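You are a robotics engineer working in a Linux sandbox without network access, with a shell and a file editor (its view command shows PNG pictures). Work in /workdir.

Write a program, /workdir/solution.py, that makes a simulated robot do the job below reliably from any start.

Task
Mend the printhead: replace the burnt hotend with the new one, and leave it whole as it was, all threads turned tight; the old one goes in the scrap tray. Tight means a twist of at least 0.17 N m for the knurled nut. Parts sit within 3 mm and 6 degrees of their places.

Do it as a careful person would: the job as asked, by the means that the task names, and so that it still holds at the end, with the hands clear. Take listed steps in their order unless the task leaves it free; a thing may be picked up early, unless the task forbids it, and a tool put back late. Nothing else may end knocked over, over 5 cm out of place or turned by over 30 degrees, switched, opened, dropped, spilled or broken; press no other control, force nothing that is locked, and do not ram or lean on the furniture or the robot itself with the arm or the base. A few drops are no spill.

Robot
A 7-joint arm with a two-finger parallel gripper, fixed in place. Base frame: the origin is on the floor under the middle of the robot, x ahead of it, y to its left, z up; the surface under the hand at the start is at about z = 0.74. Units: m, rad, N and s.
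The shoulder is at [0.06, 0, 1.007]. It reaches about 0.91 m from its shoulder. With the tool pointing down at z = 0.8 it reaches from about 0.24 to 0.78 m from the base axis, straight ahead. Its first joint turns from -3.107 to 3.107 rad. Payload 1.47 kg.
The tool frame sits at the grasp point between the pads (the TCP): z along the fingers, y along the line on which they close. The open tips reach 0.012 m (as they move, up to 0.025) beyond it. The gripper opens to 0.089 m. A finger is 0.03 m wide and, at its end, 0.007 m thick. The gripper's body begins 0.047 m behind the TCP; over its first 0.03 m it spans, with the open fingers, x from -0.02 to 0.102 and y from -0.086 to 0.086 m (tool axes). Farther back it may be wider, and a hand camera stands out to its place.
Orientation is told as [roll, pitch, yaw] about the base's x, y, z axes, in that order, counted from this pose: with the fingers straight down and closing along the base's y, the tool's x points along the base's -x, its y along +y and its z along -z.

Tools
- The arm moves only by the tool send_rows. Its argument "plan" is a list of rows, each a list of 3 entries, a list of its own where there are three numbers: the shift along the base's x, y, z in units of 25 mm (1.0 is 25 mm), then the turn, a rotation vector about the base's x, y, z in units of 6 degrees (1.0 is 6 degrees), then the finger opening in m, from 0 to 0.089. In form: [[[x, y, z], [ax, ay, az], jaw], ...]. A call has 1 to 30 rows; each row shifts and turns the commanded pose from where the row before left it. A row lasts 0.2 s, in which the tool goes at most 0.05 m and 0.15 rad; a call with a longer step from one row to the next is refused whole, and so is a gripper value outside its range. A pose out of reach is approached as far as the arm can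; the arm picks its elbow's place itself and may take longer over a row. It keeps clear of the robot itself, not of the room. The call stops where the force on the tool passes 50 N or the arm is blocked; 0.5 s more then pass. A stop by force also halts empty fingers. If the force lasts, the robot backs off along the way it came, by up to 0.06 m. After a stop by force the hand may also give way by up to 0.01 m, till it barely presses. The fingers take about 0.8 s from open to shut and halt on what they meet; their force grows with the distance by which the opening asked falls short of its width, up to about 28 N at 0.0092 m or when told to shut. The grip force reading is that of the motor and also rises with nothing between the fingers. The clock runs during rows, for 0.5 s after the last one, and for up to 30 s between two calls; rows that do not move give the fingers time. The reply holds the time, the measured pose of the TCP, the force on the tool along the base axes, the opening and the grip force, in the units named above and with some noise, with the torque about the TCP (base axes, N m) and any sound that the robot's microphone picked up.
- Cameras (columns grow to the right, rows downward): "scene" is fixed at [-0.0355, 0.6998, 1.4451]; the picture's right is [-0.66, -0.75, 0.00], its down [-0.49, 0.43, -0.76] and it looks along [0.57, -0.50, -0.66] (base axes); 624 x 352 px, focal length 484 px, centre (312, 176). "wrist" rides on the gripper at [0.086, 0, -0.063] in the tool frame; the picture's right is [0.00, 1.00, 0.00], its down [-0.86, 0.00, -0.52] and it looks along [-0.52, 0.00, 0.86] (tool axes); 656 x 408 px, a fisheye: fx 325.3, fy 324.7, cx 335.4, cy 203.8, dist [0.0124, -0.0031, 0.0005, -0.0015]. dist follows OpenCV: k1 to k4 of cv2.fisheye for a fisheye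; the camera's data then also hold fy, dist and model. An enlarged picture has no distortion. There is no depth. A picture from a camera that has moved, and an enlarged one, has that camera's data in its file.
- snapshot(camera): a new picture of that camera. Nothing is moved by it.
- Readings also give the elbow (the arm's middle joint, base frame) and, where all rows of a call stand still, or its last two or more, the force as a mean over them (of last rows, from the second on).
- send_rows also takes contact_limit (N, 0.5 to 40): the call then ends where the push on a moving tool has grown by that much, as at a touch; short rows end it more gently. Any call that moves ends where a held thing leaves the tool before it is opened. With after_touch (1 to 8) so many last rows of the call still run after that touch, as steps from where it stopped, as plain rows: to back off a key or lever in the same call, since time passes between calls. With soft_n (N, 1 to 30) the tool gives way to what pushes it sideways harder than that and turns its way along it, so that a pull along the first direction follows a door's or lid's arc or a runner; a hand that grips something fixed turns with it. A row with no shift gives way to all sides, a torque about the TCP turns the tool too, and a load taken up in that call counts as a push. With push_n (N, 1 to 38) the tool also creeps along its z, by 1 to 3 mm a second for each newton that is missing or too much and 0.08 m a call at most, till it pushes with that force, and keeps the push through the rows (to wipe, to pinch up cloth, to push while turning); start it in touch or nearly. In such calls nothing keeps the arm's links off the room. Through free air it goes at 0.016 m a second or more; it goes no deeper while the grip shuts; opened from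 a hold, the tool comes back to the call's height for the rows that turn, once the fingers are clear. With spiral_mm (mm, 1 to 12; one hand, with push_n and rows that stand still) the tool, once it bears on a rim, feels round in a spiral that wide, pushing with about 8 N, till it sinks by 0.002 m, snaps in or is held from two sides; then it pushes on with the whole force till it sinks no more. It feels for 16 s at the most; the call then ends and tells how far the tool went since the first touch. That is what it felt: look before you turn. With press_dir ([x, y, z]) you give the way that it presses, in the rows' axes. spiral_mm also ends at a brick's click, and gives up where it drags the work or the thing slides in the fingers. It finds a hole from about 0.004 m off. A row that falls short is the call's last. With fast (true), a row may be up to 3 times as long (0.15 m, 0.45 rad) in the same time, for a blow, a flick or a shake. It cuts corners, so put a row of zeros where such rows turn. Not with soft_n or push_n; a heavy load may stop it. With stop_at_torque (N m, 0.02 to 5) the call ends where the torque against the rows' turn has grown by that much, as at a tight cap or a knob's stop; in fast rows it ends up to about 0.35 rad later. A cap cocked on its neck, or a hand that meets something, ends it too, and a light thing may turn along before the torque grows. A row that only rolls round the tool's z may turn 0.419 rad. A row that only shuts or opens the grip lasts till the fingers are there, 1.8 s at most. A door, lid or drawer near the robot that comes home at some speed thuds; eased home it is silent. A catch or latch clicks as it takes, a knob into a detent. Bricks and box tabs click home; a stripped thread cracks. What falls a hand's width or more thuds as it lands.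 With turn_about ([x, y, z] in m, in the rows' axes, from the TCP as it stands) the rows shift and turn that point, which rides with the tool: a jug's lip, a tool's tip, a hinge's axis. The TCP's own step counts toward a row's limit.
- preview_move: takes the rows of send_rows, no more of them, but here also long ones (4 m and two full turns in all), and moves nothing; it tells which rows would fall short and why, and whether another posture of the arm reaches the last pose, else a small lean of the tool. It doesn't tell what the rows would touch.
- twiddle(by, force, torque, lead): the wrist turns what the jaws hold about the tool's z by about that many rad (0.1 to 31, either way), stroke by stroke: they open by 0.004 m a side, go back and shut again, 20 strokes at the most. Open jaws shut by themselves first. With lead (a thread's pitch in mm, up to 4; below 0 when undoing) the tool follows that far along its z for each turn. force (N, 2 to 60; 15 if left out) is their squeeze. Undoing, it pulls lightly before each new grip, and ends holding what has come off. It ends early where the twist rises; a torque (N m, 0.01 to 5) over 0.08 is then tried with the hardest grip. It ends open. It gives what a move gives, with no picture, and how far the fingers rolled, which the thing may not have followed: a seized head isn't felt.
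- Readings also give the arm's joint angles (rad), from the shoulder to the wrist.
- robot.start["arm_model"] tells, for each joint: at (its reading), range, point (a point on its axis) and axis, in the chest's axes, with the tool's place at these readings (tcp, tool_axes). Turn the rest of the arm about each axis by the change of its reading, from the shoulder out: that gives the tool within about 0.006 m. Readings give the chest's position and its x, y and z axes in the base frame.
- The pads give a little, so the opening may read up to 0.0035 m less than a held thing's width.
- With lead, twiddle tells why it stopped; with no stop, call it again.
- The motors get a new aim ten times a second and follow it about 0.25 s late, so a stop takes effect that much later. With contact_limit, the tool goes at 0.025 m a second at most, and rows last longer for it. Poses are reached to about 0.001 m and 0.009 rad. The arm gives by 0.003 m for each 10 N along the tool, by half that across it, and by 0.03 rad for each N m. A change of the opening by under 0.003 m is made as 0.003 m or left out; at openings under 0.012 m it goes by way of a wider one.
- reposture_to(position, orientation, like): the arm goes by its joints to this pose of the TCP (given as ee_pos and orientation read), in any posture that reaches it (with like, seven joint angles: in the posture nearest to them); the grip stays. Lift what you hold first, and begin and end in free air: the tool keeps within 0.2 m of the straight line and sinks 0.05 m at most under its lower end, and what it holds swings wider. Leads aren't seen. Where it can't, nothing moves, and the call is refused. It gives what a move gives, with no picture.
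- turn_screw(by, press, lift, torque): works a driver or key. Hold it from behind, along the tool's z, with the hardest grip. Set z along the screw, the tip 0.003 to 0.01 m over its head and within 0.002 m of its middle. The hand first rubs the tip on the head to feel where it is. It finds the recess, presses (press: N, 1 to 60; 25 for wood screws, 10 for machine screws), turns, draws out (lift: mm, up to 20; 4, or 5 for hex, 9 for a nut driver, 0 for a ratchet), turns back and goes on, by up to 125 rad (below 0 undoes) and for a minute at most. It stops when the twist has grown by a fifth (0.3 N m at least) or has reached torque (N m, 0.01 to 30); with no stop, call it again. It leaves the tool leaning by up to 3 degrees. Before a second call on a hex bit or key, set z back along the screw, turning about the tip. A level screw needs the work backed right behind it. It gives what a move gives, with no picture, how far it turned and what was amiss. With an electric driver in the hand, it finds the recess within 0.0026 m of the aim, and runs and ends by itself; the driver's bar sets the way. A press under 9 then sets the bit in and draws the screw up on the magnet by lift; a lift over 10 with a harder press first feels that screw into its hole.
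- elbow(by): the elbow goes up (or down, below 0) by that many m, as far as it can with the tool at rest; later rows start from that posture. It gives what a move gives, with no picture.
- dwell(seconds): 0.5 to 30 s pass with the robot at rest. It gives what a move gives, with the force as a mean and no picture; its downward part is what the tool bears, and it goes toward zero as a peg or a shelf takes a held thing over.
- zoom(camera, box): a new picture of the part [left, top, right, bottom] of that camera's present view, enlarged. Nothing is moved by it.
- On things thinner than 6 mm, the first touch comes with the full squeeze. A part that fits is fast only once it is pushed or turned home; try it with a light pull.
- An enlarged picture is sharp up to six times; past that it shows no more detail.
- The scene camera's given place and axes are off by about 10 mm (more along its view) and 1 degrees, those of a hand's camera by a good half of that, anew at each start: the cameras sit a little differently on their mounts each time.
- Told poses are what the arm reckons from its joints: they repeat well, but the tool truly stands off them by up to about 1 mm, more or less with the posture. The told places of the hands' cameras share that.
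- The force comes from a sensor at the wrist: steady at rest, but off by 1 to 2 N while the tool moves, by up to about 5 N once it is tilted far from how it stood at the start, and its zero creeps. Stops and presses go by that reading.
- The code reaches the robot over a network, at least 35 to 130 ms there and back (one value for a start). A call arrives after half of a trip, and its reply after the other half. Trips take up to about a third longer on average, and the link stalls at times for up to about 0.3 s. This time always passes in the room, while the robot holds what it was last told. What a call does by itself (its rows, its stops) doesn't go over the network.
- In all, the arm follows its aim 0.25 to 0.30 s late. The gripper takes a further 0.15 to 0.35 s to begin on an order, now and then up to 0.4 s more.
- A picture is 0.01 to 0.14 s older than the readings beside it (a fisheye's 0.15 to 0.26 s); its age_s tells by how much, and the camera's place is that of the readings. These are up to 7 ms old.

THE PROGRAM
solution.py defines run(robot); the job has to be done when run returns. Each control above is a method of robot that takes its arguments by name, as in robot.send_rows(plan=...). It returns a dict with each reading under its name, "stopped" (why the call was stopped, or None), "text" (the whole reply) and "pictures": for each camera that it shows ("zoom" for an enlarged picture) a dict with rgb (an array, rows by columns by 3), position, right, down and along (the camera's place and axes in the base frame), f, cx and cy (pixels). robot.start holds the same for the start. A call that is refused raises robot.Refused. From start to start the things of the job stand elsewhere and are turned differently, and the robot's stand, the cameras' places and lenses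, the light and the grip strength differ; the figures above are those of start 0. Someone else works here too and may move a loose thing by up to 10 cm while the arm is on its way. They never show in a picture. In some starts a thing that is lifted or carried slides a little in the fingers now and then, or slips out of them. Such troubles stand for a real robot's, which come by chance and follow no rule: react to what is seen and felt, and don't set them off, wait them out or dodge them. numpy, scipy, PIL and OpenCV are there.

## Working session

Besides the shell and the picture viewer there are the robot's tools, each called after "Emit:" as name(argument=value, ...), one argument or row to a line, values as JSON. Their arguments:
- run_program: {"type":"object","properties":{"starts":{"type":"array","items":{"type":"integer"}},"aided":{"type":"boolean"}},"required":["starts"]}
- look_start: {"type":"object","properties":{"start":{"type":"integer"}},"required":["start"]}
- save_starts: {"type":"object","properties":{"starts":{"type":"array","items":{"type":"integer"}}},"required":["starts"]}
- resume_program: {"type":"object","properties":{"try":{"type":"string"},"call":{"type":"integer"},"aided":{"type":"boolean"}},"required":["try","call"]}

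Start 0 reads:
time: 0.0
ee_pos: [0.4163, 0.0914, 1.0226]
orientation: [0.0, 0.0, 0.0]
ft_force: [0.0, 0.0, 0.0]
ft_torque: [0.0, 0.0, 0.0]
gripper_width: 0.0887
grasp_force: 0.1
joint angles: [1.401, -0.677, -0.887, 2.222, -0.515, 1.414, -2.414]
elbow: [0.0727, -0.1631, 1.256]
chest position: [0.0001, 0.0, 1.0071]
chest axes: [[1.0, -0.0004, 0.0], [0.0004, 1.0, 0.0], [0.0, 0.0, 1.0]]
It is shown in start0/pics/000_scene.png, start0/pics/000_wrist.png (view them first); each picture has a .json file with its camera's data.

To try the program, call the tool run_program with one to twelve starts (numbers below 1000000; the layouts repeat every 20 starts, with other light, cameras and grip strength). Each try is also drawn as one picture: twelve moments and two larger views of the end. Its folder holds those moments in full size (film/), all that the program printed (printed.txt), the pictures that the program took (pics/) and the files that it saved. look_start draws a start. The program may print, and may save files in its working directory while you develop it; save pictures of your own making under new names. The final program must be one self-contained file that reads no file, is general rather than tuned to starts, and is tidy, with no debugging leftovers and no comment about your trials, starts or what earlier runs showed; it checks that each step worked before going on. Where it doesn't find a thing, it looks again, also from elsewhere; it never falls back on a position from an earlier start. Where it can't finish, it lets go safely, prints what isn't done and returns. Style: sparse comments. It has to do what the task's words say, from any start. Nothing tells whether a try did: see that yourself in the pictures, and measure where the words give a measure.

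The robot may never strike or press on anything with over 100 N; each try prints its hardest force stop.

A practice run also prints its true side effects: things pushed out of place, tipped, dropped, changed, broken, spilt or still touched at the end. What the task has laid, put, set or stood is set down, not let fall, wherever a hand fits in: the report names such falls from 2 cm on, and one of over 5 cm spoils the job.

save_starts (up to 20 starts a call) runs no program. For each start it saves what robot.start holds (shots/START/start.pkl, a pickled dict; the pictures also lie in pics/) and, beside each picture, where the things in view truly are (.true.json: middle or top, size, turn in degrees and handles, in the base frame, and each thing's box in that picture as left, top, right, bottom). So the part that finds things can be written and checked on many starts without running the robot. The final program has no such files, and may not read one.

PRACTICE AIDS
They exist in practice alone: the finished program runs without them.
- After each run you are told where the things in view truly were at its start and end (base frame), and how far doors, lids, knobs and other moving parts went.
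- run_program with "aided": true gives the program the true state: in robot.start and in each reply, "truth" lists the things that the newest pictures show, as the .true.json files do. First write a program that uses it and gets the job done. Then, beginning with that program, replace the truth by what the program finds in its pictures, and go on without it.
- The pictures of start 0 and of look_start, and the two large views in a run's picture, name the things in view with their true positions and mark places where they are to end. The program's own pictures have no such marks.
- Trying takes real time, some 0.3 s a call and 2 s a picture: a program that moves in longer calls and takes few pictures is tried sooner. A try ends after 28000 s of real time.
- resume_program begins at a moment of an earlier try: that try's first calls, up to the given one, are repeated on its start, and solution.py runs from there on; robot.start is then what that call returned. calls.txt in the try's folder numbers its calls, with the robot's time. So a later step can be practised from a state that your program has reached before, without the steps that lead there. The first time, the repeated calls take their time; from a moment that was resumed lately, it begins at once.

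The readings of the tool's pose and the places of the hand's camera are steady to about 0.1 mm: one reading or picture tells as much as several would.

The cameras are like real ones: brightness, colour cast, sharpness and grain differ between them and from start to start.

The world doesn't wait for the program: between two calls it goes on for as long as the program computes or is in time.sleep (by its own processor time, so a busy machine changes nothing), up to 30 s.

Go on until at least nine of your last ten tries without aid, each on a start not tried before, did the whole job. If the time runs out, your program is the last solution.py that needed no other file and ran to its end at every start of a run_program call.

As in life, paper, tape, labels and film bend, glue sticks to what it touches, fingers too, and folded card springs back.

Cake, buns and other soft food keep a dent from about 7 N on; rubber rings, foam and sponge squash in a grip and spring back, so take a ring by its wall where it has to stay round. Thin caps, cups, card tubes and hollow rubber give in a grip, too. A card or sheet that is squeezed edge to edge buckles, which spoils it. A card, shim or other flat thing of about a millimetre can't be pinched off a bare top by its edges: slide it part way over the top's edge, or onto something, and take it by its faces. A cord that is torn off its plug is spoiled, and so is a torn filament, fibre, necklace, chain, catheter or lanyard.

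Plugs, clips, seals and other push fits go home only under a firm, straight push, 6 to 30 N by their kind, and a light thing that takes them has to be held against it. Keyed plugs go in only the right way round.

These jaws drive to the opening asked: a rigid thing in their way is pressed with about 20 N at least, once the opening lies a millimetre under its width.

```bash
cd /workdir; ls -laR . | head -50; cat start0/pics/*.json; nproc; free -g; python3 -V; pip list 2>/dev/null
```

```text
.:
total 16
drwxr-xr-x  4 agent agent 4096 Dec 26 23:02 .
drwxr-xr-x 22 root  root  4096 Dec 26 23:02 ..
drwxr-xr-x  2 agent agent 4096 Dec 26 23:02 pics
drwxr-xr-x  3 agent agent 4096 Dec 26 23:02 start0

./pics:
total 8
drwxr-xr-x 2 agent agent 4096 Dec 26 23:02 .
drwxr-xr-x 4 agent agent 4096 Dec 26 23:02 ..

./start0:
total 12
drwxr-xr-x 3 agent agent 4096 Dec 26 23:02 .
drwxr-xr-x 4 agent agent 4096 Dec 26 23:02 ..
drwxr-xr-x 2 agent agent 4096 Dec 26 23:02 pics

./start0/pics:
total 800
drwxr-xr-x 2 agent agent   4096 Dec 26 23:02 .
drwxr-xr-x 3 agent agent   4096 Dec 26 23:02 ..
-rw-r--r-- 1 agent agent    198 Jan  1  1970 000_scene.json
-rw-r--r-- 1 agent agent 395316 Jan  1  1970 000_scene.png
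-rw-r--r-- 1 agent agent    274 Jan  1  1970 000_wrist.json
-rw-r--r-- 1 agent agent 401873 Jan  1  1970 000_wrist.png
{"position": [-0.0355, 0.6998, 1.4451], "right": [-0.6593, -0.7519, 0.0], "down": [-0.4927, 0.432, -0.7554], "along": [0.568, -0.4981, -0.6552], "f": 483.6, "cx": 312.0, "cy": 176.0, "age_s": 0.046}{"position": [0.3307, 0.0899, 1.0855], "right": [0.0004, 1.0, -0.0001], "down": [0.8561, -0.0003, 0.5168], "along": [0.5168, -0.0003, -0.8561], "f": 325.3, "cx": 335.4, "cy": 203.8, "fy": 324.7, "dist": [0.0124, -0.0031, 0.0005, -0.0015], "model": "fisheye", "age_s": 0.196}2
               total        used        free      shared  buff/cache   available
Mem:               3           0           3           0           0           3
Swap:              0           0           0
Python 3.13.15
```

View /workdir/start0/pics/000_scene.png

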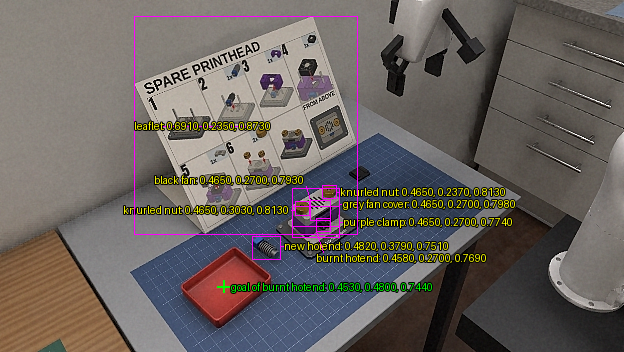

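View /workdir/start0/pics/000_wrist.png

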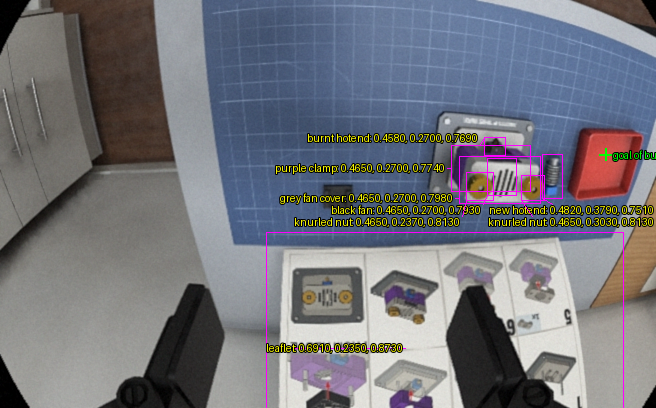

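Emit:
save_starts(
  starts=[0,1,2,3,4,5,6,7,8,9,10,11,12,13,14,15,16,17,18,19],
)

```text
shots/0: start.pkl, pics/000_scene.true.json, pics/000_wrist.true.json
shots/1: start.pkl, pics/000_scene.true.json, pics/000_wrist.true.json
shots/2: start.pkl, pics/000_scene.true.json, pics/000_wrist.true.json
shots/3: start.pkl, pics/000_scene.true.json, pics/000_wrist.true.json
shots/4: start.pkl, pics/000_scene.true.json, pics/000_wrist.true.json
shots/5: start.pkl, pics/000_scene.true.json, pics/000_wrist.true.json
shots/6: start.pkl, pics/000_scene.true.json, pics/000_wrist.true.json
shots/7: start.pkl, pics/000_scene.true.json, pics/000_wrist.true.json
shots/8: start.pkl, pics/000_scene.true.json, pics/000_wrist.true.json
shots/9: start.pkl, pics/000_scene.true.json, pics/000_wrist.true.json
shots/10: start.pkl, pics/000_scene.true.json, pics/000_wrist.true.json
shots/11: start.pkl, pics/000_scene.true.json, pics/000_wrist.true.json
shots/12: start.pkl, pics/000_scene.true.json, pics/000_wrist.true.json
shots/13: start.pkl, pics/000_scene.true.json, pics/000_wrist.true.json
shots/14: start.pkl, pics/000_scene.true.json, pics/000_wrist.true.json
shots/15: start.pkl, pics/000_scene.true.json, pics/000_wrist.true.json
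shots/16: start.pkl, pics/000_scene.true.json, pics/000_wrist.true.json
shots/17: start.pkl, pics/000_scene.true.json, pics/000_wrist.true.json
shots/18: start.pkl, pics/000_scene.true.json, pics/000_wrist.true.json
shots/19: start.pkl, pics/000_scene.true.json, pics/000_wrist.true.json
```

```bash
cd /workdir; ls -R shots | head -30; cat shots/0/pics/*.true.json; python3 -c "
import pickle
d=pickle.load(open('shots/0/start.pkl','rb'))
for k,v in d.items():
    if k!='pictures': print(k,v)
print({k:{kk:(vv if kk!='rgb' else vv.shape) for kk,vv in v.items()} for k,v in d['pictures'].items()})
"; python3 -c "import cv2,scipy,numpy,PIL; print(cv2.__version__,scipy.__version__,numpy.__version__,PIL.__version__)"; python3 -c "import matplotlib"; python3 -c "import sklearn"; python3 -c "import torch"; which gcc
```

```text
shots:
0
1
10
11
12
13
14
15
16
17
18
19
2
3
4
5
6
7
8
9

shots/0:
pics
start.pkl

shots/0/pics:
000_scene.json
000_scene.png
000_scene.true.json
{"time_s": 0.0, "things": [{"name": "new hotend", "centre": [0.482, 0.379, 0.751], "size": [0.022, 0.061, 0.022], "yaw": 98.0, "tilt": 0, "foot_top_z": [0.74, 0.762], "box": [252, 236, 280, 259]}, {"name": "purple clamp", "centre": [0.465, 0.27, 0.774], "size": [0.084, 0.046, 0.032], "yaw": -90.0, "tilt": 0, "foot_top_z": [0.758, 0.79], "box": [292, 206, 339, 237]}, {"name": "black fan", "centre": [0.465, 0.27, 0.793], "size": [0.04, 0.04, 0.015], "yaw": -90.0, "tilt": 0, "foot_top_z": [0.786, 0.801], "box": [310, 200, 330, 220]}, {"name": "grey fan cover", "centre": [0.465, 0.27, 0.798], "size": [0.084, 0.046, 0.016], "yaw": -90.0, "tilt": 0, "foot_top_z": [0.79, 0.806], "box": [292, 188, 339, 226]}, {"name": "knurled nut", "centre": [0.465, 0.303, 0.813], "size": [0.025, 0.025, 0.014], "yaw": -90.0, "tilt": 0,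 "foot_top_z": [0.806, 0.82], "box": [295, 201, 309, 215]}, {"name": "knurled nut", "centre": [0.465, 0.237, 0.813], "size": [0.025, 0.025, 0.014], "yaw": -90.0, "tilt": 0, "foot_top_z": [0.806, 0.82], "box": [322, 185, 336, 198]}, {"name": "burnt hotend", "centre": [0.458, 0.27, 0.769], "size": [0.022, 0.061, 0.022], "yaw": -90.0, "tilt": 0, "foot_top_z": [0.758, 0.78], "box": [316, 218, 330, 231]}, {"name": "scrap tray", "top": [0.453, 0.48, 0.744], "size": [0.11, 0.09], "yaw": -84.0}, {"name": "leaflet", "centre": [0.691, 0.235, 0.873], "size": [0.42, 0.193, 0.265], "yaw": -88.0, "tilt": 0, "foot_top_z": [0.74, 1.005], "box": [134, 16, 357, 234]}]}{"time_s": 0.0, "things": [{"name": "new hotend", "centre": [0.482, 0.379, 0.751], "size": [0.022, 0.061, 0.022], "yaw": 98.0, "tilt": 0, "foot_top_z": [0.74, 0.762], "box": [542, 154, 562, 198]}, {"name": "purple clamp", "centre": [0.465, 0.27, 0.774], "size": [0.084, 0.046, 0.032], "yaw": -90.0, "tilt": 0, "foot_top_z": [0.758, 0.79], "box": [451, 145, 530, 191]}, {"name": "black fan", "centre": [0.465, 0.27, 0.793], "size": [0.04, 0.04, 0.015], "yaw": -90.0, "tilt": 0, "foot_top_z": [0.786, 0.801], "box": [487, 158, 516, 195]}, {"name": "grey fan cover", "centre": [0.465, 0.27, 0.798], "size": [0.084, 0.046, 0.016], "yaw": -90.0, "tilt": 0, "foot_top_z": [0.79, 0.806], "box": [459, 156, 540, 203]}, {"name": "knurled nut", "centre": [0.465, 0.303, 0.813], "size": [0.025, 0.025, 0.014], "yaw": -90.0, "tilt": 0, "foot_top_z": [0.806, 0.82], "box": [521, 175, 544, 200]}, {"name": "knurled nut", "centre": [0.465, 0.237, 0.813], "size": [0.025, 0.025, 0.014], "yaw": -90.0, "tilt": 0, "foot_top_z": [0.806, 0.82], "box": [466, 172, 493, 200]}, {"name": "burnt hotend", "centre": [0.458, 0.27, 0.769], "size": [0.022, 0.061, 0.022],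 "yaw": -90.0, "tilt": 0, "foot_top_z": [0.758, 0.78], "box": [484, 137, 505, 155]}, {"name": "scrap tray", "top": [0.453, 0.48, 0.744], "size": [0.11, 0.09], "yaw": -84.0}, {"name": "leaflet", "centre": [0.691, 0.235, 0.873], "size": [0.42, 0.193, 0.265], "yaw": -88.0, "tilt": 0, "foot_top_z": [0.74, 1.005], "box": [266, 232, 623, 462]}]}stopped None
text time: 0.0
ee_pos: [0.4163, 0.0914, 1.0226]
orientation: [0.0, 0.0, 0.0]
ft_force: [0.0, 0.0, 0.0]
ft_torque: [0.0, 0.0, 0.0]
gripper_width: 0.0887
grasp_force: 0.1
joint angles: [1.401, -0.677, -0.887, 2.222, -0.515, 1.414, -2.414]
elbow: [0.0727, -0.1631, 1.256]
chest position: [0.0001, 0.0, 1.0071]
chest axes: [[1.0, -0.0004, 0.0], [0.0004, 1.0, 0.0], [0.0, 0.0, 1.0]]
time 0.0
ee_pos [0.4163, 0.0914, 1.0226]
orientation [0.0, 0.0, 0.0]
ft_force [0.0, 0.0, 0.0]
ft_torque [0.0, 0.0, 0.0]
gripper_width 0.0887
grasp_force 0.1
joint angles [1.401, -0.677, -0.887, 2.222, -0.515, 1.414, -2.414]
elbow [0.0727, -0.1631, 1.256]
chest position [0.0001, 0.0, 1.0071]
chest axes [[1.0, -0.0004, 0.0], [0.0004, 1.0, 0.0], [0.0, 0.0, 1.0]]
arm_model {'at': [1.40098, -0.67789, -0.88593, 2.22093, -0.514, 1.41407, -2.41449], 'range': [[-3.05433, 3.05433], [-2.02458, 2.05949], [-3.05433, 3.05433], [-0.05236, 3.15905], [-3.05433, 3.05433], [-1.65806, 3.10669], [-3.05433, 3.05433]], 'point': [[0.06, 0.0, 0.0], [0.06, 0.0, 0.0], [0.0289, -0.1811, 0.2282], [0.0734, -0.1625, 0.2491], [0.3593, 0.0409, 0.2624], [0.3593, 0.0409, 0.2624], [0.4162, 0.0914, 0.1654]], 'axis': [[0.0, 0.0, 1.0], [-0.9856, 0.1691, 0.0], [-0.106, -0.6181, 0.7789], [-0.5215, 0.7015, 0.4857], [0.7381, 0.6565, -0.1557], [-0.6646, 0.7472, -0.0001], [0.0003, 0.0002, -1.0]], 'slides': [False, False, False, False, False, False, False], 'tcp': [0.4162, 0.0914, 0.0156], 'tool_axes':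 [[-1.0, 0.0001, -0.0003], [0.0001, 1.0, 0.0002], [0.0003, 0.0002, -1.0]]}
{'scene': {'position': array([-0.0355,  0.6998,  1.4451]), 'right': array([-0.6593, -0.7519,  0.    ]), 'down': array([-0.4927,  0.432 , -0.7554]), 'along': array([ 0.568 , -0.4981, -0.6552]), 'f': 483.6, 'cx': 312.0, 'cy': 176.0, 'age_s': 0.046, 'rgb': (352, 624, 3)}, 'wrist': {'position': array([0.3307, 0.0899, 1.0855]), 'right': array([ 4.e-04,  1.e+00, -1.e-04]), 'down': array([ 8.561e-01, -3.000e-04,  5.168e-01]), 'along': array([ 5.168e-01, -3.000e-04, -8.561e-01]), 'f': 325.3, 'cx': 335.4, 'cy': 203.8, 'fy': 324.7, 'dist': array([ 0.0124, -0.0031,  0.0005, -0.0015]), 'model': 'fisheye', 'age_s': 0.196, 'rgb': (408, 656, 3)}}
4.12.0 1.16.1 2.3.5 12.3.0Traceback (most recent call last):
  File "<string>", line 1, in <module>
    import matplotlib
ModuleNotFoundError: No module named 'matplotlib'
Traceback (most recent call last):
  File "<string>", line 1, in <module>
    import sklearn
ModuleNotFoundError: No module named 'sklearn'
Traceback (most recent call last):
  File "<string>", line 1, in <module>
    import torch
ModuleNotFoundError: No module named 'torch'
which: no gcc in (/usr/local/sbin:/usr/local/bin:/usr/sbin:/usr/bin:/sbin:/bin)
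```

```bash
cd /workdir; python3 -c "
import json,pickle
for s in range(20):
    d=pickle.load(open(f'shots/{s}/start.pkl','rb'))
    print('---',s,d['ee_pos'],d['orientation'],d['joint angles'],d['chest position'],d['pictures']['scene']['position'])
    t={}
    for c in ['scene','wrist']:
        for i,x in enumerate(json.load(open(f'shots/{s}/pics/000_{c}.true.json'))['things']):
            t.setdefault((x['name'],tuple(x.get('centre',x.get('top')))),[x,''])[1]+=c[0]
    for k,(x,c) in t.items(): print('   ',c,k,x['size'],x['yaw'])
"
python3 -c "
import cv2,numpy as np
for c in ['scene','wrist']:
    ims=[cv2.imread(f'/workdir/shots/{s}/pics/000_{c}.png') for s in range(20)]
    for k in range(2):
        sub=ims[k*10:k*10+10]+[ims[0]*0]*2
        cv2.imwrite(f'/tmp/m_{c}{k}.png',np.vstack([np.hstack(sub[i*3:i*3+3]) for i in range(4)]))
"
```

```text
--- 0 [0.4163, 0.0914, 1.0226] [0.0, 0.0, 0.0] [1.401, -0.677, -0.887, 2.222, -0.515, 1.414, -2.414] [0.0001, 0.0, 1.0071] [-0.0355  0.6998  1.4451]
    sw ('new hotend', (0.482, 0.379, 0.751)) [0.022, 0.061, 0.022] 98.0
    sw ('purple clamp', (0.465, 0.27, 0.774)) [0.084, 0.046, 0.032] -90.0
    sw ('black fan', (0.465, 0.27, 0.793)) [0.04, 0.04, 0.015] -90.0
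    sw ('grey fan cover', (0.465, 0.27, 0.798)) [0.084, 0.046, 0.016] -90.0
    sw ('knurled nut', (0.465, 0.303, 0.813)) [0.025, 0.025, 0.014] -90.0
    sw ('knurled nut', (0.465, 0.237, 0.813)) [0.025, 0.025, 0.014] -90.0
    sw ('burnt hotend', (0.458, 0.27, 0.769)) [0.022, 0.061, 0.022] -90.0
    sw ('scrap tray', (0.453, 0.48, 0.744)) [0.11, 0.09] -84.0
    sw ('leaflet', (0.691, 0.235, 0.873)) [0.42, 0.193, 0.265] -88.0
--- 1 [0.3908, 0.1285, 1.0817] [0.0, 0.0, 0.0] [1.25, -0.564, -0.648, 2.105, -0.33, 1.506, -2.44] [-0.0001, -0.0001, 1.0068] [-0.5295  0.5244  1.7432]
    sw ('new hotend', (0.426, 0.347, 0.751)) [0.022, 0.061, 0.022] -118.0
    sw ('purple clamp', (0.315, 0.484, 0.774)) [0.084, 0.046, 0.032] -45.0
    sw ('black fan', (0.315, 0.484, 0.793)) [0.04, 0.04, 0.015] -45.0
    sw ('grey fan cover', (0.315, 0.484, 0.798)) [0.084, 0.046, 0.016] -45.0
    sw ('knurled nut', (0.291, 0.508, 0.813)) [0.025, 0.025, 0.014] -45.0
    sw ('knurled nut', (0.338, 0.461, 0.813)) [0.025, 0.025, 0.014] -45.0
    sw ('burnt hotend', (0.309, 0.479, 0.769)) [0.022, 0.061, 0.022] -45.0
    sw ('scrap tray', (0.201, 0.624, 0.744)) [0.11, 0.09] -18.0
--- 2 [0.2057, 0.3095, 1.0159] [-0.002, 0.0, -0.002] [1.105, -0.463, 0.023, 2.34, 0.009, 1.264, -2.018] [-0.0, 0.0, 1.0069] [0.0279 0.6893 1.5252]
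    sw ('new hotend', (0.365, 0.189, 0.751)) [0.022, 0.061, 0.022] -139.0
    sw ('purple clamp', (0.465, 0.22, 0.774)) [0.084, 0.046, 0.032] -90.0
    sw ('black fan', (0.465, 0.22, 0.793)) [0.04, 0.04, 0.015] -90.0
    sw ('grey fan cover', (0.465, 0.22, 0.798)) [0.084, 0.046, 0.016] -90.0
    sw ('knurled nut', (0.465, 0.253, 0.813)) [0.025, 0.025, 0.014] -90.0
    sw ('knurled nut', (0.465, 0.187, 0.813)) [0.025, 0.025, 0.014] -90.0
    sw ('burnt hotend', (0.458, 0.22, 0.769)) [0.022, 0.061, 0.022] -90.0
    sw ('scrap tray', (0.412, 0.419, 0.744)) [0.11, 0.09] -115.0
    sw ('scrap tray', (0.412, 0.419, 0.753)) [0.12, 0.1, 0.026] -115.0
--- 3 [0.3602, 0.322, 1.0352] [0.0, 0.0, 0.0] [0.789, -0.131, 0.03, 1.988, 0.003, 1.285, -2.325] [-0.0001, 0.0001, 1.007] [-0.8213  0.8432  1.634 ]
    sw ('new hotend', (0.13, 0.449, 0.751)) [0.022, 0.061, 0.022] -119.0
    sw ('purple clamp', (0.173, 0.555, 0.774)) [0.084, 0.046, 0.032] -45.0
    sw ('grey fan cover', (0.173, 0.555, 0.798)) [0.084, 0.046, 0.016] -45.0
    sw ('knurled nut', (0.15, 0.578, 0.813)) [0.025, 0.025, 0.014] -45.0
    sw ('knurled nut', (0.196, 0.532, 0.813)) [0.025, 0.025, 0.014] -45.0
    sw ('burnt hotend', (0.168, 0.55, 0.769)) [0.022, 0.061, 0.022] -45.0
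    sw ('scrap tray', (-0.003, 0.741, 0.744)) [0.11, 0.09] -31.0
    sw ('leaflet', (0.368, 0.624, 0.873)) [0.42, 0.193, 0.265] -51.0
--- 4 [0.2714, 0.2971, 1.0238] [0.0, 0.0, 0.0] [0.949, -0.386, 0.002, 2.257, 0.002, 1.269, -2.19] [0.0002, -0.0001, 1.007] [-0.4606  0.6971  1.3176]
    sw ('new hotend', (0.235, 0.447, 0.751)) [0.022, 0.061, 0.022] 104.0
    sw ('purple clamp', (0.35, 0.52, 0.774)) [0.084, 0.046, 0.032] -45.0
    sw ('black fan', (0.35, 0.52, 0.793)) [0.04, 0.04, 0.015] -45.0
    sw ('grey fan cover', (0.35, 0.52, 0.798)) [0.084, 0.046, 0.016] -45.0
    sw ('knurled nut', (0.327, 0.543, 0.813)) [0.025, 0.025, 0.014] -45.0
    sw ('knurled nut', (0.373, 0.496, 0.813)) [0.025, 0.025, 0.014] -45.0
    sw ('burnt hotend', (0.345, 0.514, 0.769)) [0.022, 0.061, 0.022] -45.0
    sw ('scrap tray', (0.209, 0.686, 0.744)) [0.11, 0.09] -61.0
--- 5 [0.0898, 0.398, 1.0434] [0.002, 0.0, -0.002] [1.494, -0.272, 0.002, 2.103, 0.0, 1.309, -1.644] [-0.0001, -0.0001, 1.0069] [-0.4536  0.4856  1.4864]
    sw ('new hotend', (0.044, 0.571, 0.751)) [0.022, 0.061, 0.022] -159.0
    sw ('purple clamp', (0.244, 0.484, 0.774)) [0.084, 0.046, 0.032] -45.0
    sw ('black fan', (0.244, 0.484, 0.793)) [0.04, 0.04, 0.015] -45.0
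    sw ('grey fan cover', (0.244, 0.484, 0.798)) [0.084, 0.046, 0.016] -45.0
    sw ('knurled nut', (0.221, 0.508, 0.813)) [0.025, 0.025, 0.014] -45.0
    sw ('knurled nut', (0.267, 0.461, 0.813)) [0.025, 0.025, 0.014] -45.0
    sw ('burnt hotend', (0.239, 0.479, 0.769)) [0.022, 0.061, 0.022] -45.0
    sw ('scrap tray', (0.099, 0.691, 0.744)) [0.11, 0.09] -41.0
    sw ('scrap tray', (0.099, 0.691, 0.753)) [0.12, 0.1, 0.026] -41.0
    sw ('leaflet', (0.402, 0.639, 0.873)) [0.42, 0.193, 0.265] -46.0
--- 6 [0.4775, -0.2036, 1.1048] [0.0, 0.0, 0.0] [-0.469, -0.04, 0.016, 1.691, 0.0, 1.491, 2.688] [0.0001, -0.0001, 1.007] [-0.2654 -0.084   1.4554]
    sw ('new hotend', (0.258, -0.226, 0.751)) [0.022, 0.061, 0.022] 62.0
    sw ('purple clamp', (0.414, -0.244, 0.774)) [0.084, 0.046, 0.032] -135.0
    sw ('black fan', (0.414, -0.244, 0.793)) [0.04, 0.04, 0.015] -135.0
    sw ('grey fan cover', (0.414, -0.244, 0.798)) [0.084, 0.046, 0.016] -135.0
    sw ('knurled nut', (0.437, -0.221, 0.813)) [0.025, 0.025, 0.014] -135.0
    sw ('knurled nut', (0.39, -0.267, 0.813)) [0.025, 0.025, 0.014] -135.0
    sw ('burnt hotend', (0.408, -0.239, 0.769)) [0.022, 0.061, 0.022] -135.0
    sw ('scrap tray', (0.548, -0.045, 0.744)) [0.11, 0.09] -135.0
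    sw ('leaflet', (0.489, -0.45, 0.873)) [0.42, 0.193, 0.265] -142.0
    sw ('scrap tray', (0.548, -0.045, 0.753)) [0.12, 0.1, 0.026] -135.0
--- 7 [0.3661, 0.066, 1.0899] [0.0, 0.002, -0.002] [1.276, -0.805, -0.667, 2.164, -0.464, 1.653, -2.405] [-0.0002, -0.0001, 1.0069] [-0.1387  0.9866  1.5175]
    sw ('new hotend', (0.536, 0.034, 0.751)) [0.022, 0.061, 0.022] 45.0
    sw ('purple clamp', (0.465, 0.17, 0.774)) [0.084, 0.046, 0.032] -90.0
    sw ('black fan', (0.465, 0.17, 0.793)) [0.04, 0.04, 0.015] -90.0
    sw ('grey fan cover', (0.465, 0.17, 0.798)) [0.084, 0.046, 0.016] -90.0
    sw ('knurled nut', (0.465, 0.203, 0.813)) [0.025, 0.025, 0.014] -90.0
    sw ('knurled nut', (0.465, 0.137, 0.813)) [0.025, 0.025, 0.014] -90.0
    sw ('burnt hotend', (0.458, 0.17, 0.769)) [0.022, 0.061, 0.022] -90.0
    sw ('scrap tray', (0.386, 0.324, 0.744)) [0.11, 0.09] -113.0
    sw ('scrap tray', (0.386, 0.324, 0.753)) [0.12, 0.1, 0.026] -113.0
    sw ('leaflet', (0.684, 0.202, 0.873)) [0.42, 0.193, 0.265] -92.0
--- 8 [0.232, 0.3889, 1.0672] [0.0, 0.0, -0.003] [1.141, -0.183, 0.012, 1.95, 0.002, 1.375, -1.986] [-0.0001, 0.0, 1.0071] [ 0.111  -0.2168  1.4565]
    sw ('new hotend', (0.464, 0.051, 0.751)) [0.022, 0.061, 0.022] 70.0
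    sw ('purple clamp', (0.465, 0.27, 0.774)) [0.084, 0.046, 0.032] -90.0
    sw ('black fan', (0.465, 0.27, 0.793)) [0.04, 0.04, 0.015] -90.0
    sw ('grey fan cover', (0.465, 0.27, 0.798)) [0.084, 0.046, 0.016] -90.0
    sw ('knurled nut', (0.465, 0.303, 0.813)) [0.025, 0.025, 0.014] -90.0
    sw ('knurled nut', (0.465, 0.237, 0.813)) [0.025, 0.025, 0.014] -90.0
    sw ('burnt hotend', (0.458, 0.27, 0.769)) [0.022, 0.061, 0.022] -90.0
    sw ('scrap tray', (0.457, 0.416, 0.744)) [0.11, 0.09] -55.0
    sw ('scrap tray', (0.457, 0.416, 0.753)) [0.12, 0.1, 0.026] -55.0
--- 9 [0.3811, -0.0482, 1.1046] [-0.002, 0.0, 0.0] [-1.744, -1.122, 0.77, 2.04, 0.745, 1.962, 2.135] [-0.0001, -0.0, 1.0068] [-0.2071  0.7931  1.615 ]
    sw ('new hotend', (0.396, -0.003, 0.751)) [0.022, 0.061, 0.022] -103.0
    sw ('purple clamp', (0.465, 0.12, 0.774)) [0.084, 0.046, 0.032] -90.0
    sw ('black fan', (0.465, 0.12, 0.793)) [0.04, 0.04, 0.015] -90.0
    sw ('grey fan cover', (0.465, 0.12, 0.798)) [0.084, 0.046, 0.016] -90.0
    sw ('knurled nut', (0.465, 0.153, 0.813)) [0.025, 0.025, 0.014] -90.0
    sw ('knurled nut', (0.465, 0.087, 0.813)) [0.025, 0.025, 0.014] -90.0
    sw ('burnt hotend', (0.458, 0.12, 0.769)) [0.022, 0.061, 0.022] -90.0
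    sw ('scrap tray', (0.45, 0.291, 0.744)) [0.11, 0.09] -109.0
    sw ('leaflet', (0.687, 0.13, 0.873)) [0.42, 0.193, 0.265] -93.0
--- 10 [0.382, 0.3732, 1.0936] [0.0, 0.0, 0.0] [0.855, 0.054, 0.005, 1.614, 0.0, 1.473, -2.283] [0.0, 0.0, 1.007] [ 0.4525 -0.132   1.4052]
    sw ('new hotend', (0.347, 0.421, 0.751)) [0.022, 0.061, 0.022] -160.0
    sw ('purple clamp', (0.244, 0.484, 0.774)) [0.084, 0.046, 0.032] -45.0
    sw ('black fan', (0.244, 0.484, 0.793)) [0.04, 0.04, 0.015] -45.0
    sw ('grey fan cover', (0.244, 0.484, 0.798)) [0.084, 0.046, 0.016] -45.0
    sw ('knurled nut', (0.221, 0.508, 0.813)) [0.025, 0.025, 0.014] -45.0
    sw ('knurled nut', (0.267, 0.461, 0.813)) [0.025, 0.025, 0.014] -45.0
    sw ('burnt hotend', (0.239, 0.479, 0.769)) [0.022, 0.061, 0.022] -45.0
    sw ('scrap tray', (0.104, 0.541, 0.744)) [0.11, 0.09] -13.0
    sw ('leaflet', (0.466, 0.558, 0.873)) [0.42, 0.193, 0.265] -52.0
--- 11 [0.3838, 0.3283, 1.0566] [0.0, 0.0, 0.0] [0.777, -0.063, 0.016, 1.855, 0.002, 1.349, -2.349] [-0.0001, -0.0001, 1.007] [-0.6175  0.3915  1.3787]
    sw ('new hotend', (0.195, 0.355, 0.751)) [0.022, 0.061, 0.022] 51.0
    sw ('purple clamp', (0.208, 0.52, 0.774)) [0.084, 0.046, 0.032] -45.0
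    sw ('black fan', (0.208, 0.52, 0.793)) [0.04, 0.04, 0.015] -45.0
    sw ('grey fan cover', (0.208, 0.52, 0.798)) [0.084, 0.046, 0.016] -45.0
    sw ('knurled nut', (0.185, 0.543, 0.813)) [0.025, 0.025, 0.014] -45.0
    sw ('knurled nut', (0.232, 0.496, 0.813)) [0.025, 0.025, 0.014] -45.0
    sw ('burnt hotend', (0.203, 0.514, 0.769)) [0.022, 0.061, 0.022] -45.0
    sw ('scrap tray', (0.135, 0.762, 0.744)) [0.11, 0.09] -26.0
    sw ('leaflet', (0.381, 0.574, 0.873)) [0.42, 0.193, 0.265] -39.0
--- 12 [0.3637, 0.0721, 1.0884] [0.0, 0.0, 0.0] [1.29, -0.81, -0.663, 2.173, -0.464, 1.651, -2.386] [-0.0001, 0.0002, 1.0071] [0.5815 0.6639 1.7301]
    sw ('new hotend', (0.42, -0.341, 0.751)) [0.022, 0.061, 0.022] -25.0
    sw ('purple clamp', (0.414, -0.244, 0.774)) [0.084, 0.046, 0.032] -135.0
    sw ('black fan', (0.414, -0.244, 0.793)) [0.04, 0.04, 0.015] -135.0
    sw ('grey fan cover', (0.414, -0.244, 0.798)) [0.084, 0.046, 0.016] -135.0
    sw ('knurled nut', (0.437, -0.221, 0.813)) [0.025, 0.025, 0.014] -135.0
    sw ('knurled nut', (0.39, -0.267, 0.813)) [0.025, 0.025, 0.014] -135.0
    sw ('burnt hotend', (0.408, -0.239, 0.769)) [0.022, 0.061, 0.022] -135.0
    sw ('scrap tray', (0.498, -0.034, 0.744)) [0.11, 0.09] -158.0
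    sw ('scrap tray', (0.498, -0.034, 0.753)) [0.12, 0.1, 0.026] -158.0
--- 13 [0.3559, 0.3386, 1.04] [0.0, 0.0, -0.002] [0.834, -0.099, 0.017, 1.941, 0.002, 1.3, -2.29] [-0.0001, -0.0002, 1.0069] [ 0.0706 -0.2787  1.3311]
    sw ('new hotend', (0.573, 0.2, 0.751)) [0.022, 0.061, 0.022] 42.0
    sw ('purple clamp', (0.565, 0.07, 0.774)) [0.084, 0.046, 0.032] -90.0
    sw ('black fan', (0.565, 0.07, 0.793)) [0.04, 0.04, 0.015] -90.0
    sw ('grey fan cover', (0.565, 0.07, 0.798)) [0.084, 0.046, 0.016] -90.0
    sw ('knurled nut', (0.565, 0.103, 0.813)) [0.025, 0.025, 0.014] -90.0
    sw ('knurled nut', (0.565, 0.037, 0.813)) [0.025, 0.025, 0.014] -90.0
    sw ('burnt hotend', (0.558, 0.07, 0.769)) [0.022, 0.061, 0.022] -90.0
    sw ('scrap tray', (0.58, 0.319, 0.744)) [0.11, 0.09] -74.0
    sw ('scrap tray', (0.58, 0.319, 0.753)) [0.12, 0.1, 0.026] -74.0
    sw ('orange filament spool', (0.495, 0.6, 0.816)) [0.14, 0.14, 0.044] -85.0
--- 14 [0.4241, 0.003, 1.1056] [0.0, 0.0, -0.002] [1.384, -0.792, -0.866, 1.972, -0.581, 1.721, -2.543] [-0.0001, 0.0001, 1.0069] [-0.0628  0.778   1.407 ]
    sw ('new hotend', (0.374, 0.16, 0.751)) [0.022, 0.061, 0.022] -177.0
    sw ('purple clamp', (0.465, 0.27, 0.774)) [0.084, 0.046, 0.032] -90.0
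    sw ('black fan', (0.465, 0.27, 0.793)) [0.04, 0.04, 0.015] -90.0
    sw ('grey fan cover', (0.465, 0.27, 0.798)) [0.084, 0.046, 0.016] -90.0
    sw ('knurled nut', (0.465, 0.303, 0.813)) [0.025, 0.025, 0.014] -90.0
    sw ('knurled nut', (0.465, 0.237, 0.813)) [0.025, 0.025, 0.014] -90.0
    sw ('burnt hotend', (0.458, 0.27, 0.769)) [0.022, 0.061, 0.022] -90.0
    sw ('scrap tray', (0.409, 0.51, 0.744)) [0.11, 0.09] -98.0
    sw ('leaflet', (0.672, 0.211, 0.873)) [0.42, 0.193, 0.265] -89.0
--- 15 [0.474, 0.2455, 1.0845] [0.0, 0.0, 0.0] [0.48, 0.01, 0.056, 1.691, 0.0, 1.44, -2.606] [-0.0001, -0.0001, 1.0073] [ 0.028  -0.4067  1.4031]
    sw ('new hotend', (0.556, -0.091, 0.751)) [0.022, 0.061, 0.022] -39.0
    sw ('purple clamp', (0.465, 0.17, 0.774)) [0.084, 0.046, 0.032] -90.0
    sw ('black fan', (0.465, 0.17, 0.793)) [0.04, 0.04, 0.015] -90.0
    sw ('grey fan cover', (0.465, 0.17, 0.798)) [0.084, 0.046, 0.016] -90.0
    sw ('knurled nut', (0.465, 0.203, 0.813)) [0.025, 0.025, 0.014] -90.0
    sw ('knurled nut', (0.465, 0.137, 0.813)) [0.025, 0.025, 0.014] -90.0
    sw ('burnt hotend', (0.457, 0.17, 0.769)) [0.022, 0.061, 0.022] -90.0
    sw ('scrap tray', (0.388, 0.381, 0.744)) [0.11, 0.09] -82.0
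    sw ('leaflet', (0.672, 0.184, 0.873)) [0.42, 0.193, 0.265] -89.0
    sw ('scrap tray', (0.388, 0.381, 0.753)) [0.12, 0.1, 0.026] -82.0
--- 16 [0.329, 0.2763, 1.0127] [0.0, 0.0, 0.002] [0.794, -0.309, 0.003, 2.222, 0.0, 1.227, -2.346] [-0.0001, -0.0, 1.0071] [-0.3988  0.7933  1.3677]
    sw ('new hotend', (0.158, 0.462, 0.751)) [0.022, 0.061, 0.022] -91.0
    sw ('purple clamp', (0.244, 0.555, 0.774)) [0.084, 0.046, 0.032] -45.0
    sw ('black fan', (0.244, 0.555, 0.793)) [0.04, 0.04, 0.015] -45.0
    sw ('grey fan cover', (0.244, 0.555, 0.798)) [0.084, 0.046, 0.016] -45.0
    sw ('knurled nut', (0.221, 0.578, 0.813)) [0.025, 0.025, 0.014] -45.0
    sw ('knurled nut', (0.267, 0.532, 0.813)) [0.025, 0.025, 0.014] -45.0
    sw ('burnt hotend', (0.239, 0.55, 0.769)) [0.022, 0.061, 0.022] -45.0
    sw ('scrap tray', (0.108, 0.644, 0.744)) [0.11, 0.09] -73.0
--- 17 [0.4021, 0.2302, 1.0748] [0.0, 0.0, 0.0] [0.855, -0.234, -0.23, 1.97, -0.052, 1.398, -2.501] [0.0, -0.0001, 1.007] [ 0.1681 -0.3182  1.6385]
    sw ('new hotend', (0.397, 0.086, 0.751)) [0.022, 0.061, 0.022] -123.0
    sw ('purple clamp', (0.515, 0.12, 0.774)) [0.084, 0.046, 0.032] -90.0
    sw ('black fan', (0.515, 0.12, 0.793)) [0.04, 0.04, 0.015] -90.0
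    sw ('grey fan cover', (0.515, 0.12, 0.798)) [0.084, 0.046, 0.016] -90.0
    sw ('knurled nut', (0.515, 0.153, 0.813)) [0.025, 0.025, 0.014] -90.0
    sw ('knurled nut', (0.515, 0.087, 0.813)) [0.025, 0.025, 0.014] -90.0
    sw ('burnt hotend', (0.508, 0.12, 0.769)) [0.022, 0.061, 0.022] -90.0
    sw ('scrap tray', (0.582, 0.378, 0.744)) [0.11, 0.09] -103.0
    sw ('scrap tray', (0.582, 0.378, 0.753)) [0.12, 0.1, 0.026] -103.0
--- 18 [0.4219, 0.165, 1.0525] [0.0, 0.0, 0.002] [1.473, -0.461, -0.848, 2.066, -0.346, 1.403, -2.403] [0.0, 0.0, 1.007] [-0.0978  0.3776  1.4637]
    sw ('new hotend', (0.623, 0.131, 0.751)) [0.022, 0.061, 0.022] -78.0
    sw ('purple clamp', (0.597, 0.272, 0.774)) [0.084, 0.046, 0.032] -45.0
    sw ('black fan', (0.597, 0.272, 0.793)) [0.04, 0.04, 0.015] -45.0
    sw ('grey fan cover', (0.597, 0.272, 0.798)) [0.084, 0.046, 0.016] -45.0
    sw ('knurled nut', (0.574, 0.296, 0.813)) [0.025, 0.025, 0.014] -45.0
    sw ('knurled nut', (0.621, 0.249, 0.813)) [0.025, 0.025, 0.014] -45.0
    sw ('burnt hotend', (0.592, 0.267, 0.769)) [0.022, 0.061, 0.022] -45.0
    sw ('scrap tray', (0.393, 0.401, 0.744)) [0.11, 0.09] -48.0
    sw ('scrap tray', (0.393, 0.401, 0.753)) [0.12, 0.1, 0.026] -48.0
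--- 19 [0.4703, 0.2527, 1.0978] [0.0, 0.0, -0.003] [0.471, 0.017, 0.082, 1.646, 0.0, 1.478, -2.585] [0.0002, -0.0, 1.0068] [ 0.3141 -0.3869  1.5584]
    sw ('new hotend', (0.723, -0.216, 0.751)) [0.022, 0.061, 0.022] 95.0
    sw ('purple clamp', (0.665, 0.02, 0.774)) [0.084, 0.046, 0.032] -90.0
    sw ('black fan', (0.665, 0.02, 0.793)) [0.04, 0.04, 0.015] -90.0
    sw ('grey fan cover', (0.665, 0.02, 0.798)) [0.084, 0.046, 0.016] -90.0
    sw ('knurled nut', (0.665, 0.053, 0.813)) [0.025, 0.025, 0.014] -90.0
    sw ('knurled nut', (0.665, -0.013, 0.813)) [0.025, 0.025, 0.014] -90.0
    sw ('burnt hotend', (0.658, 0.02, 0.769)) [0.022, 0.061, 0.022] -90.0
    sw ('scrap tray', (0.702, 0.256, 0.744)) [0.11, 0.09] -74.0
    sw ('scrap tray', (0.702, 0.256, 0.753)) [0.12, 0.1, 0.026] -74.0
    sw ('orange filament spool', (0.595, 0.55, 0.816)) [0.14, 0.14, 0.044] -85.0
```

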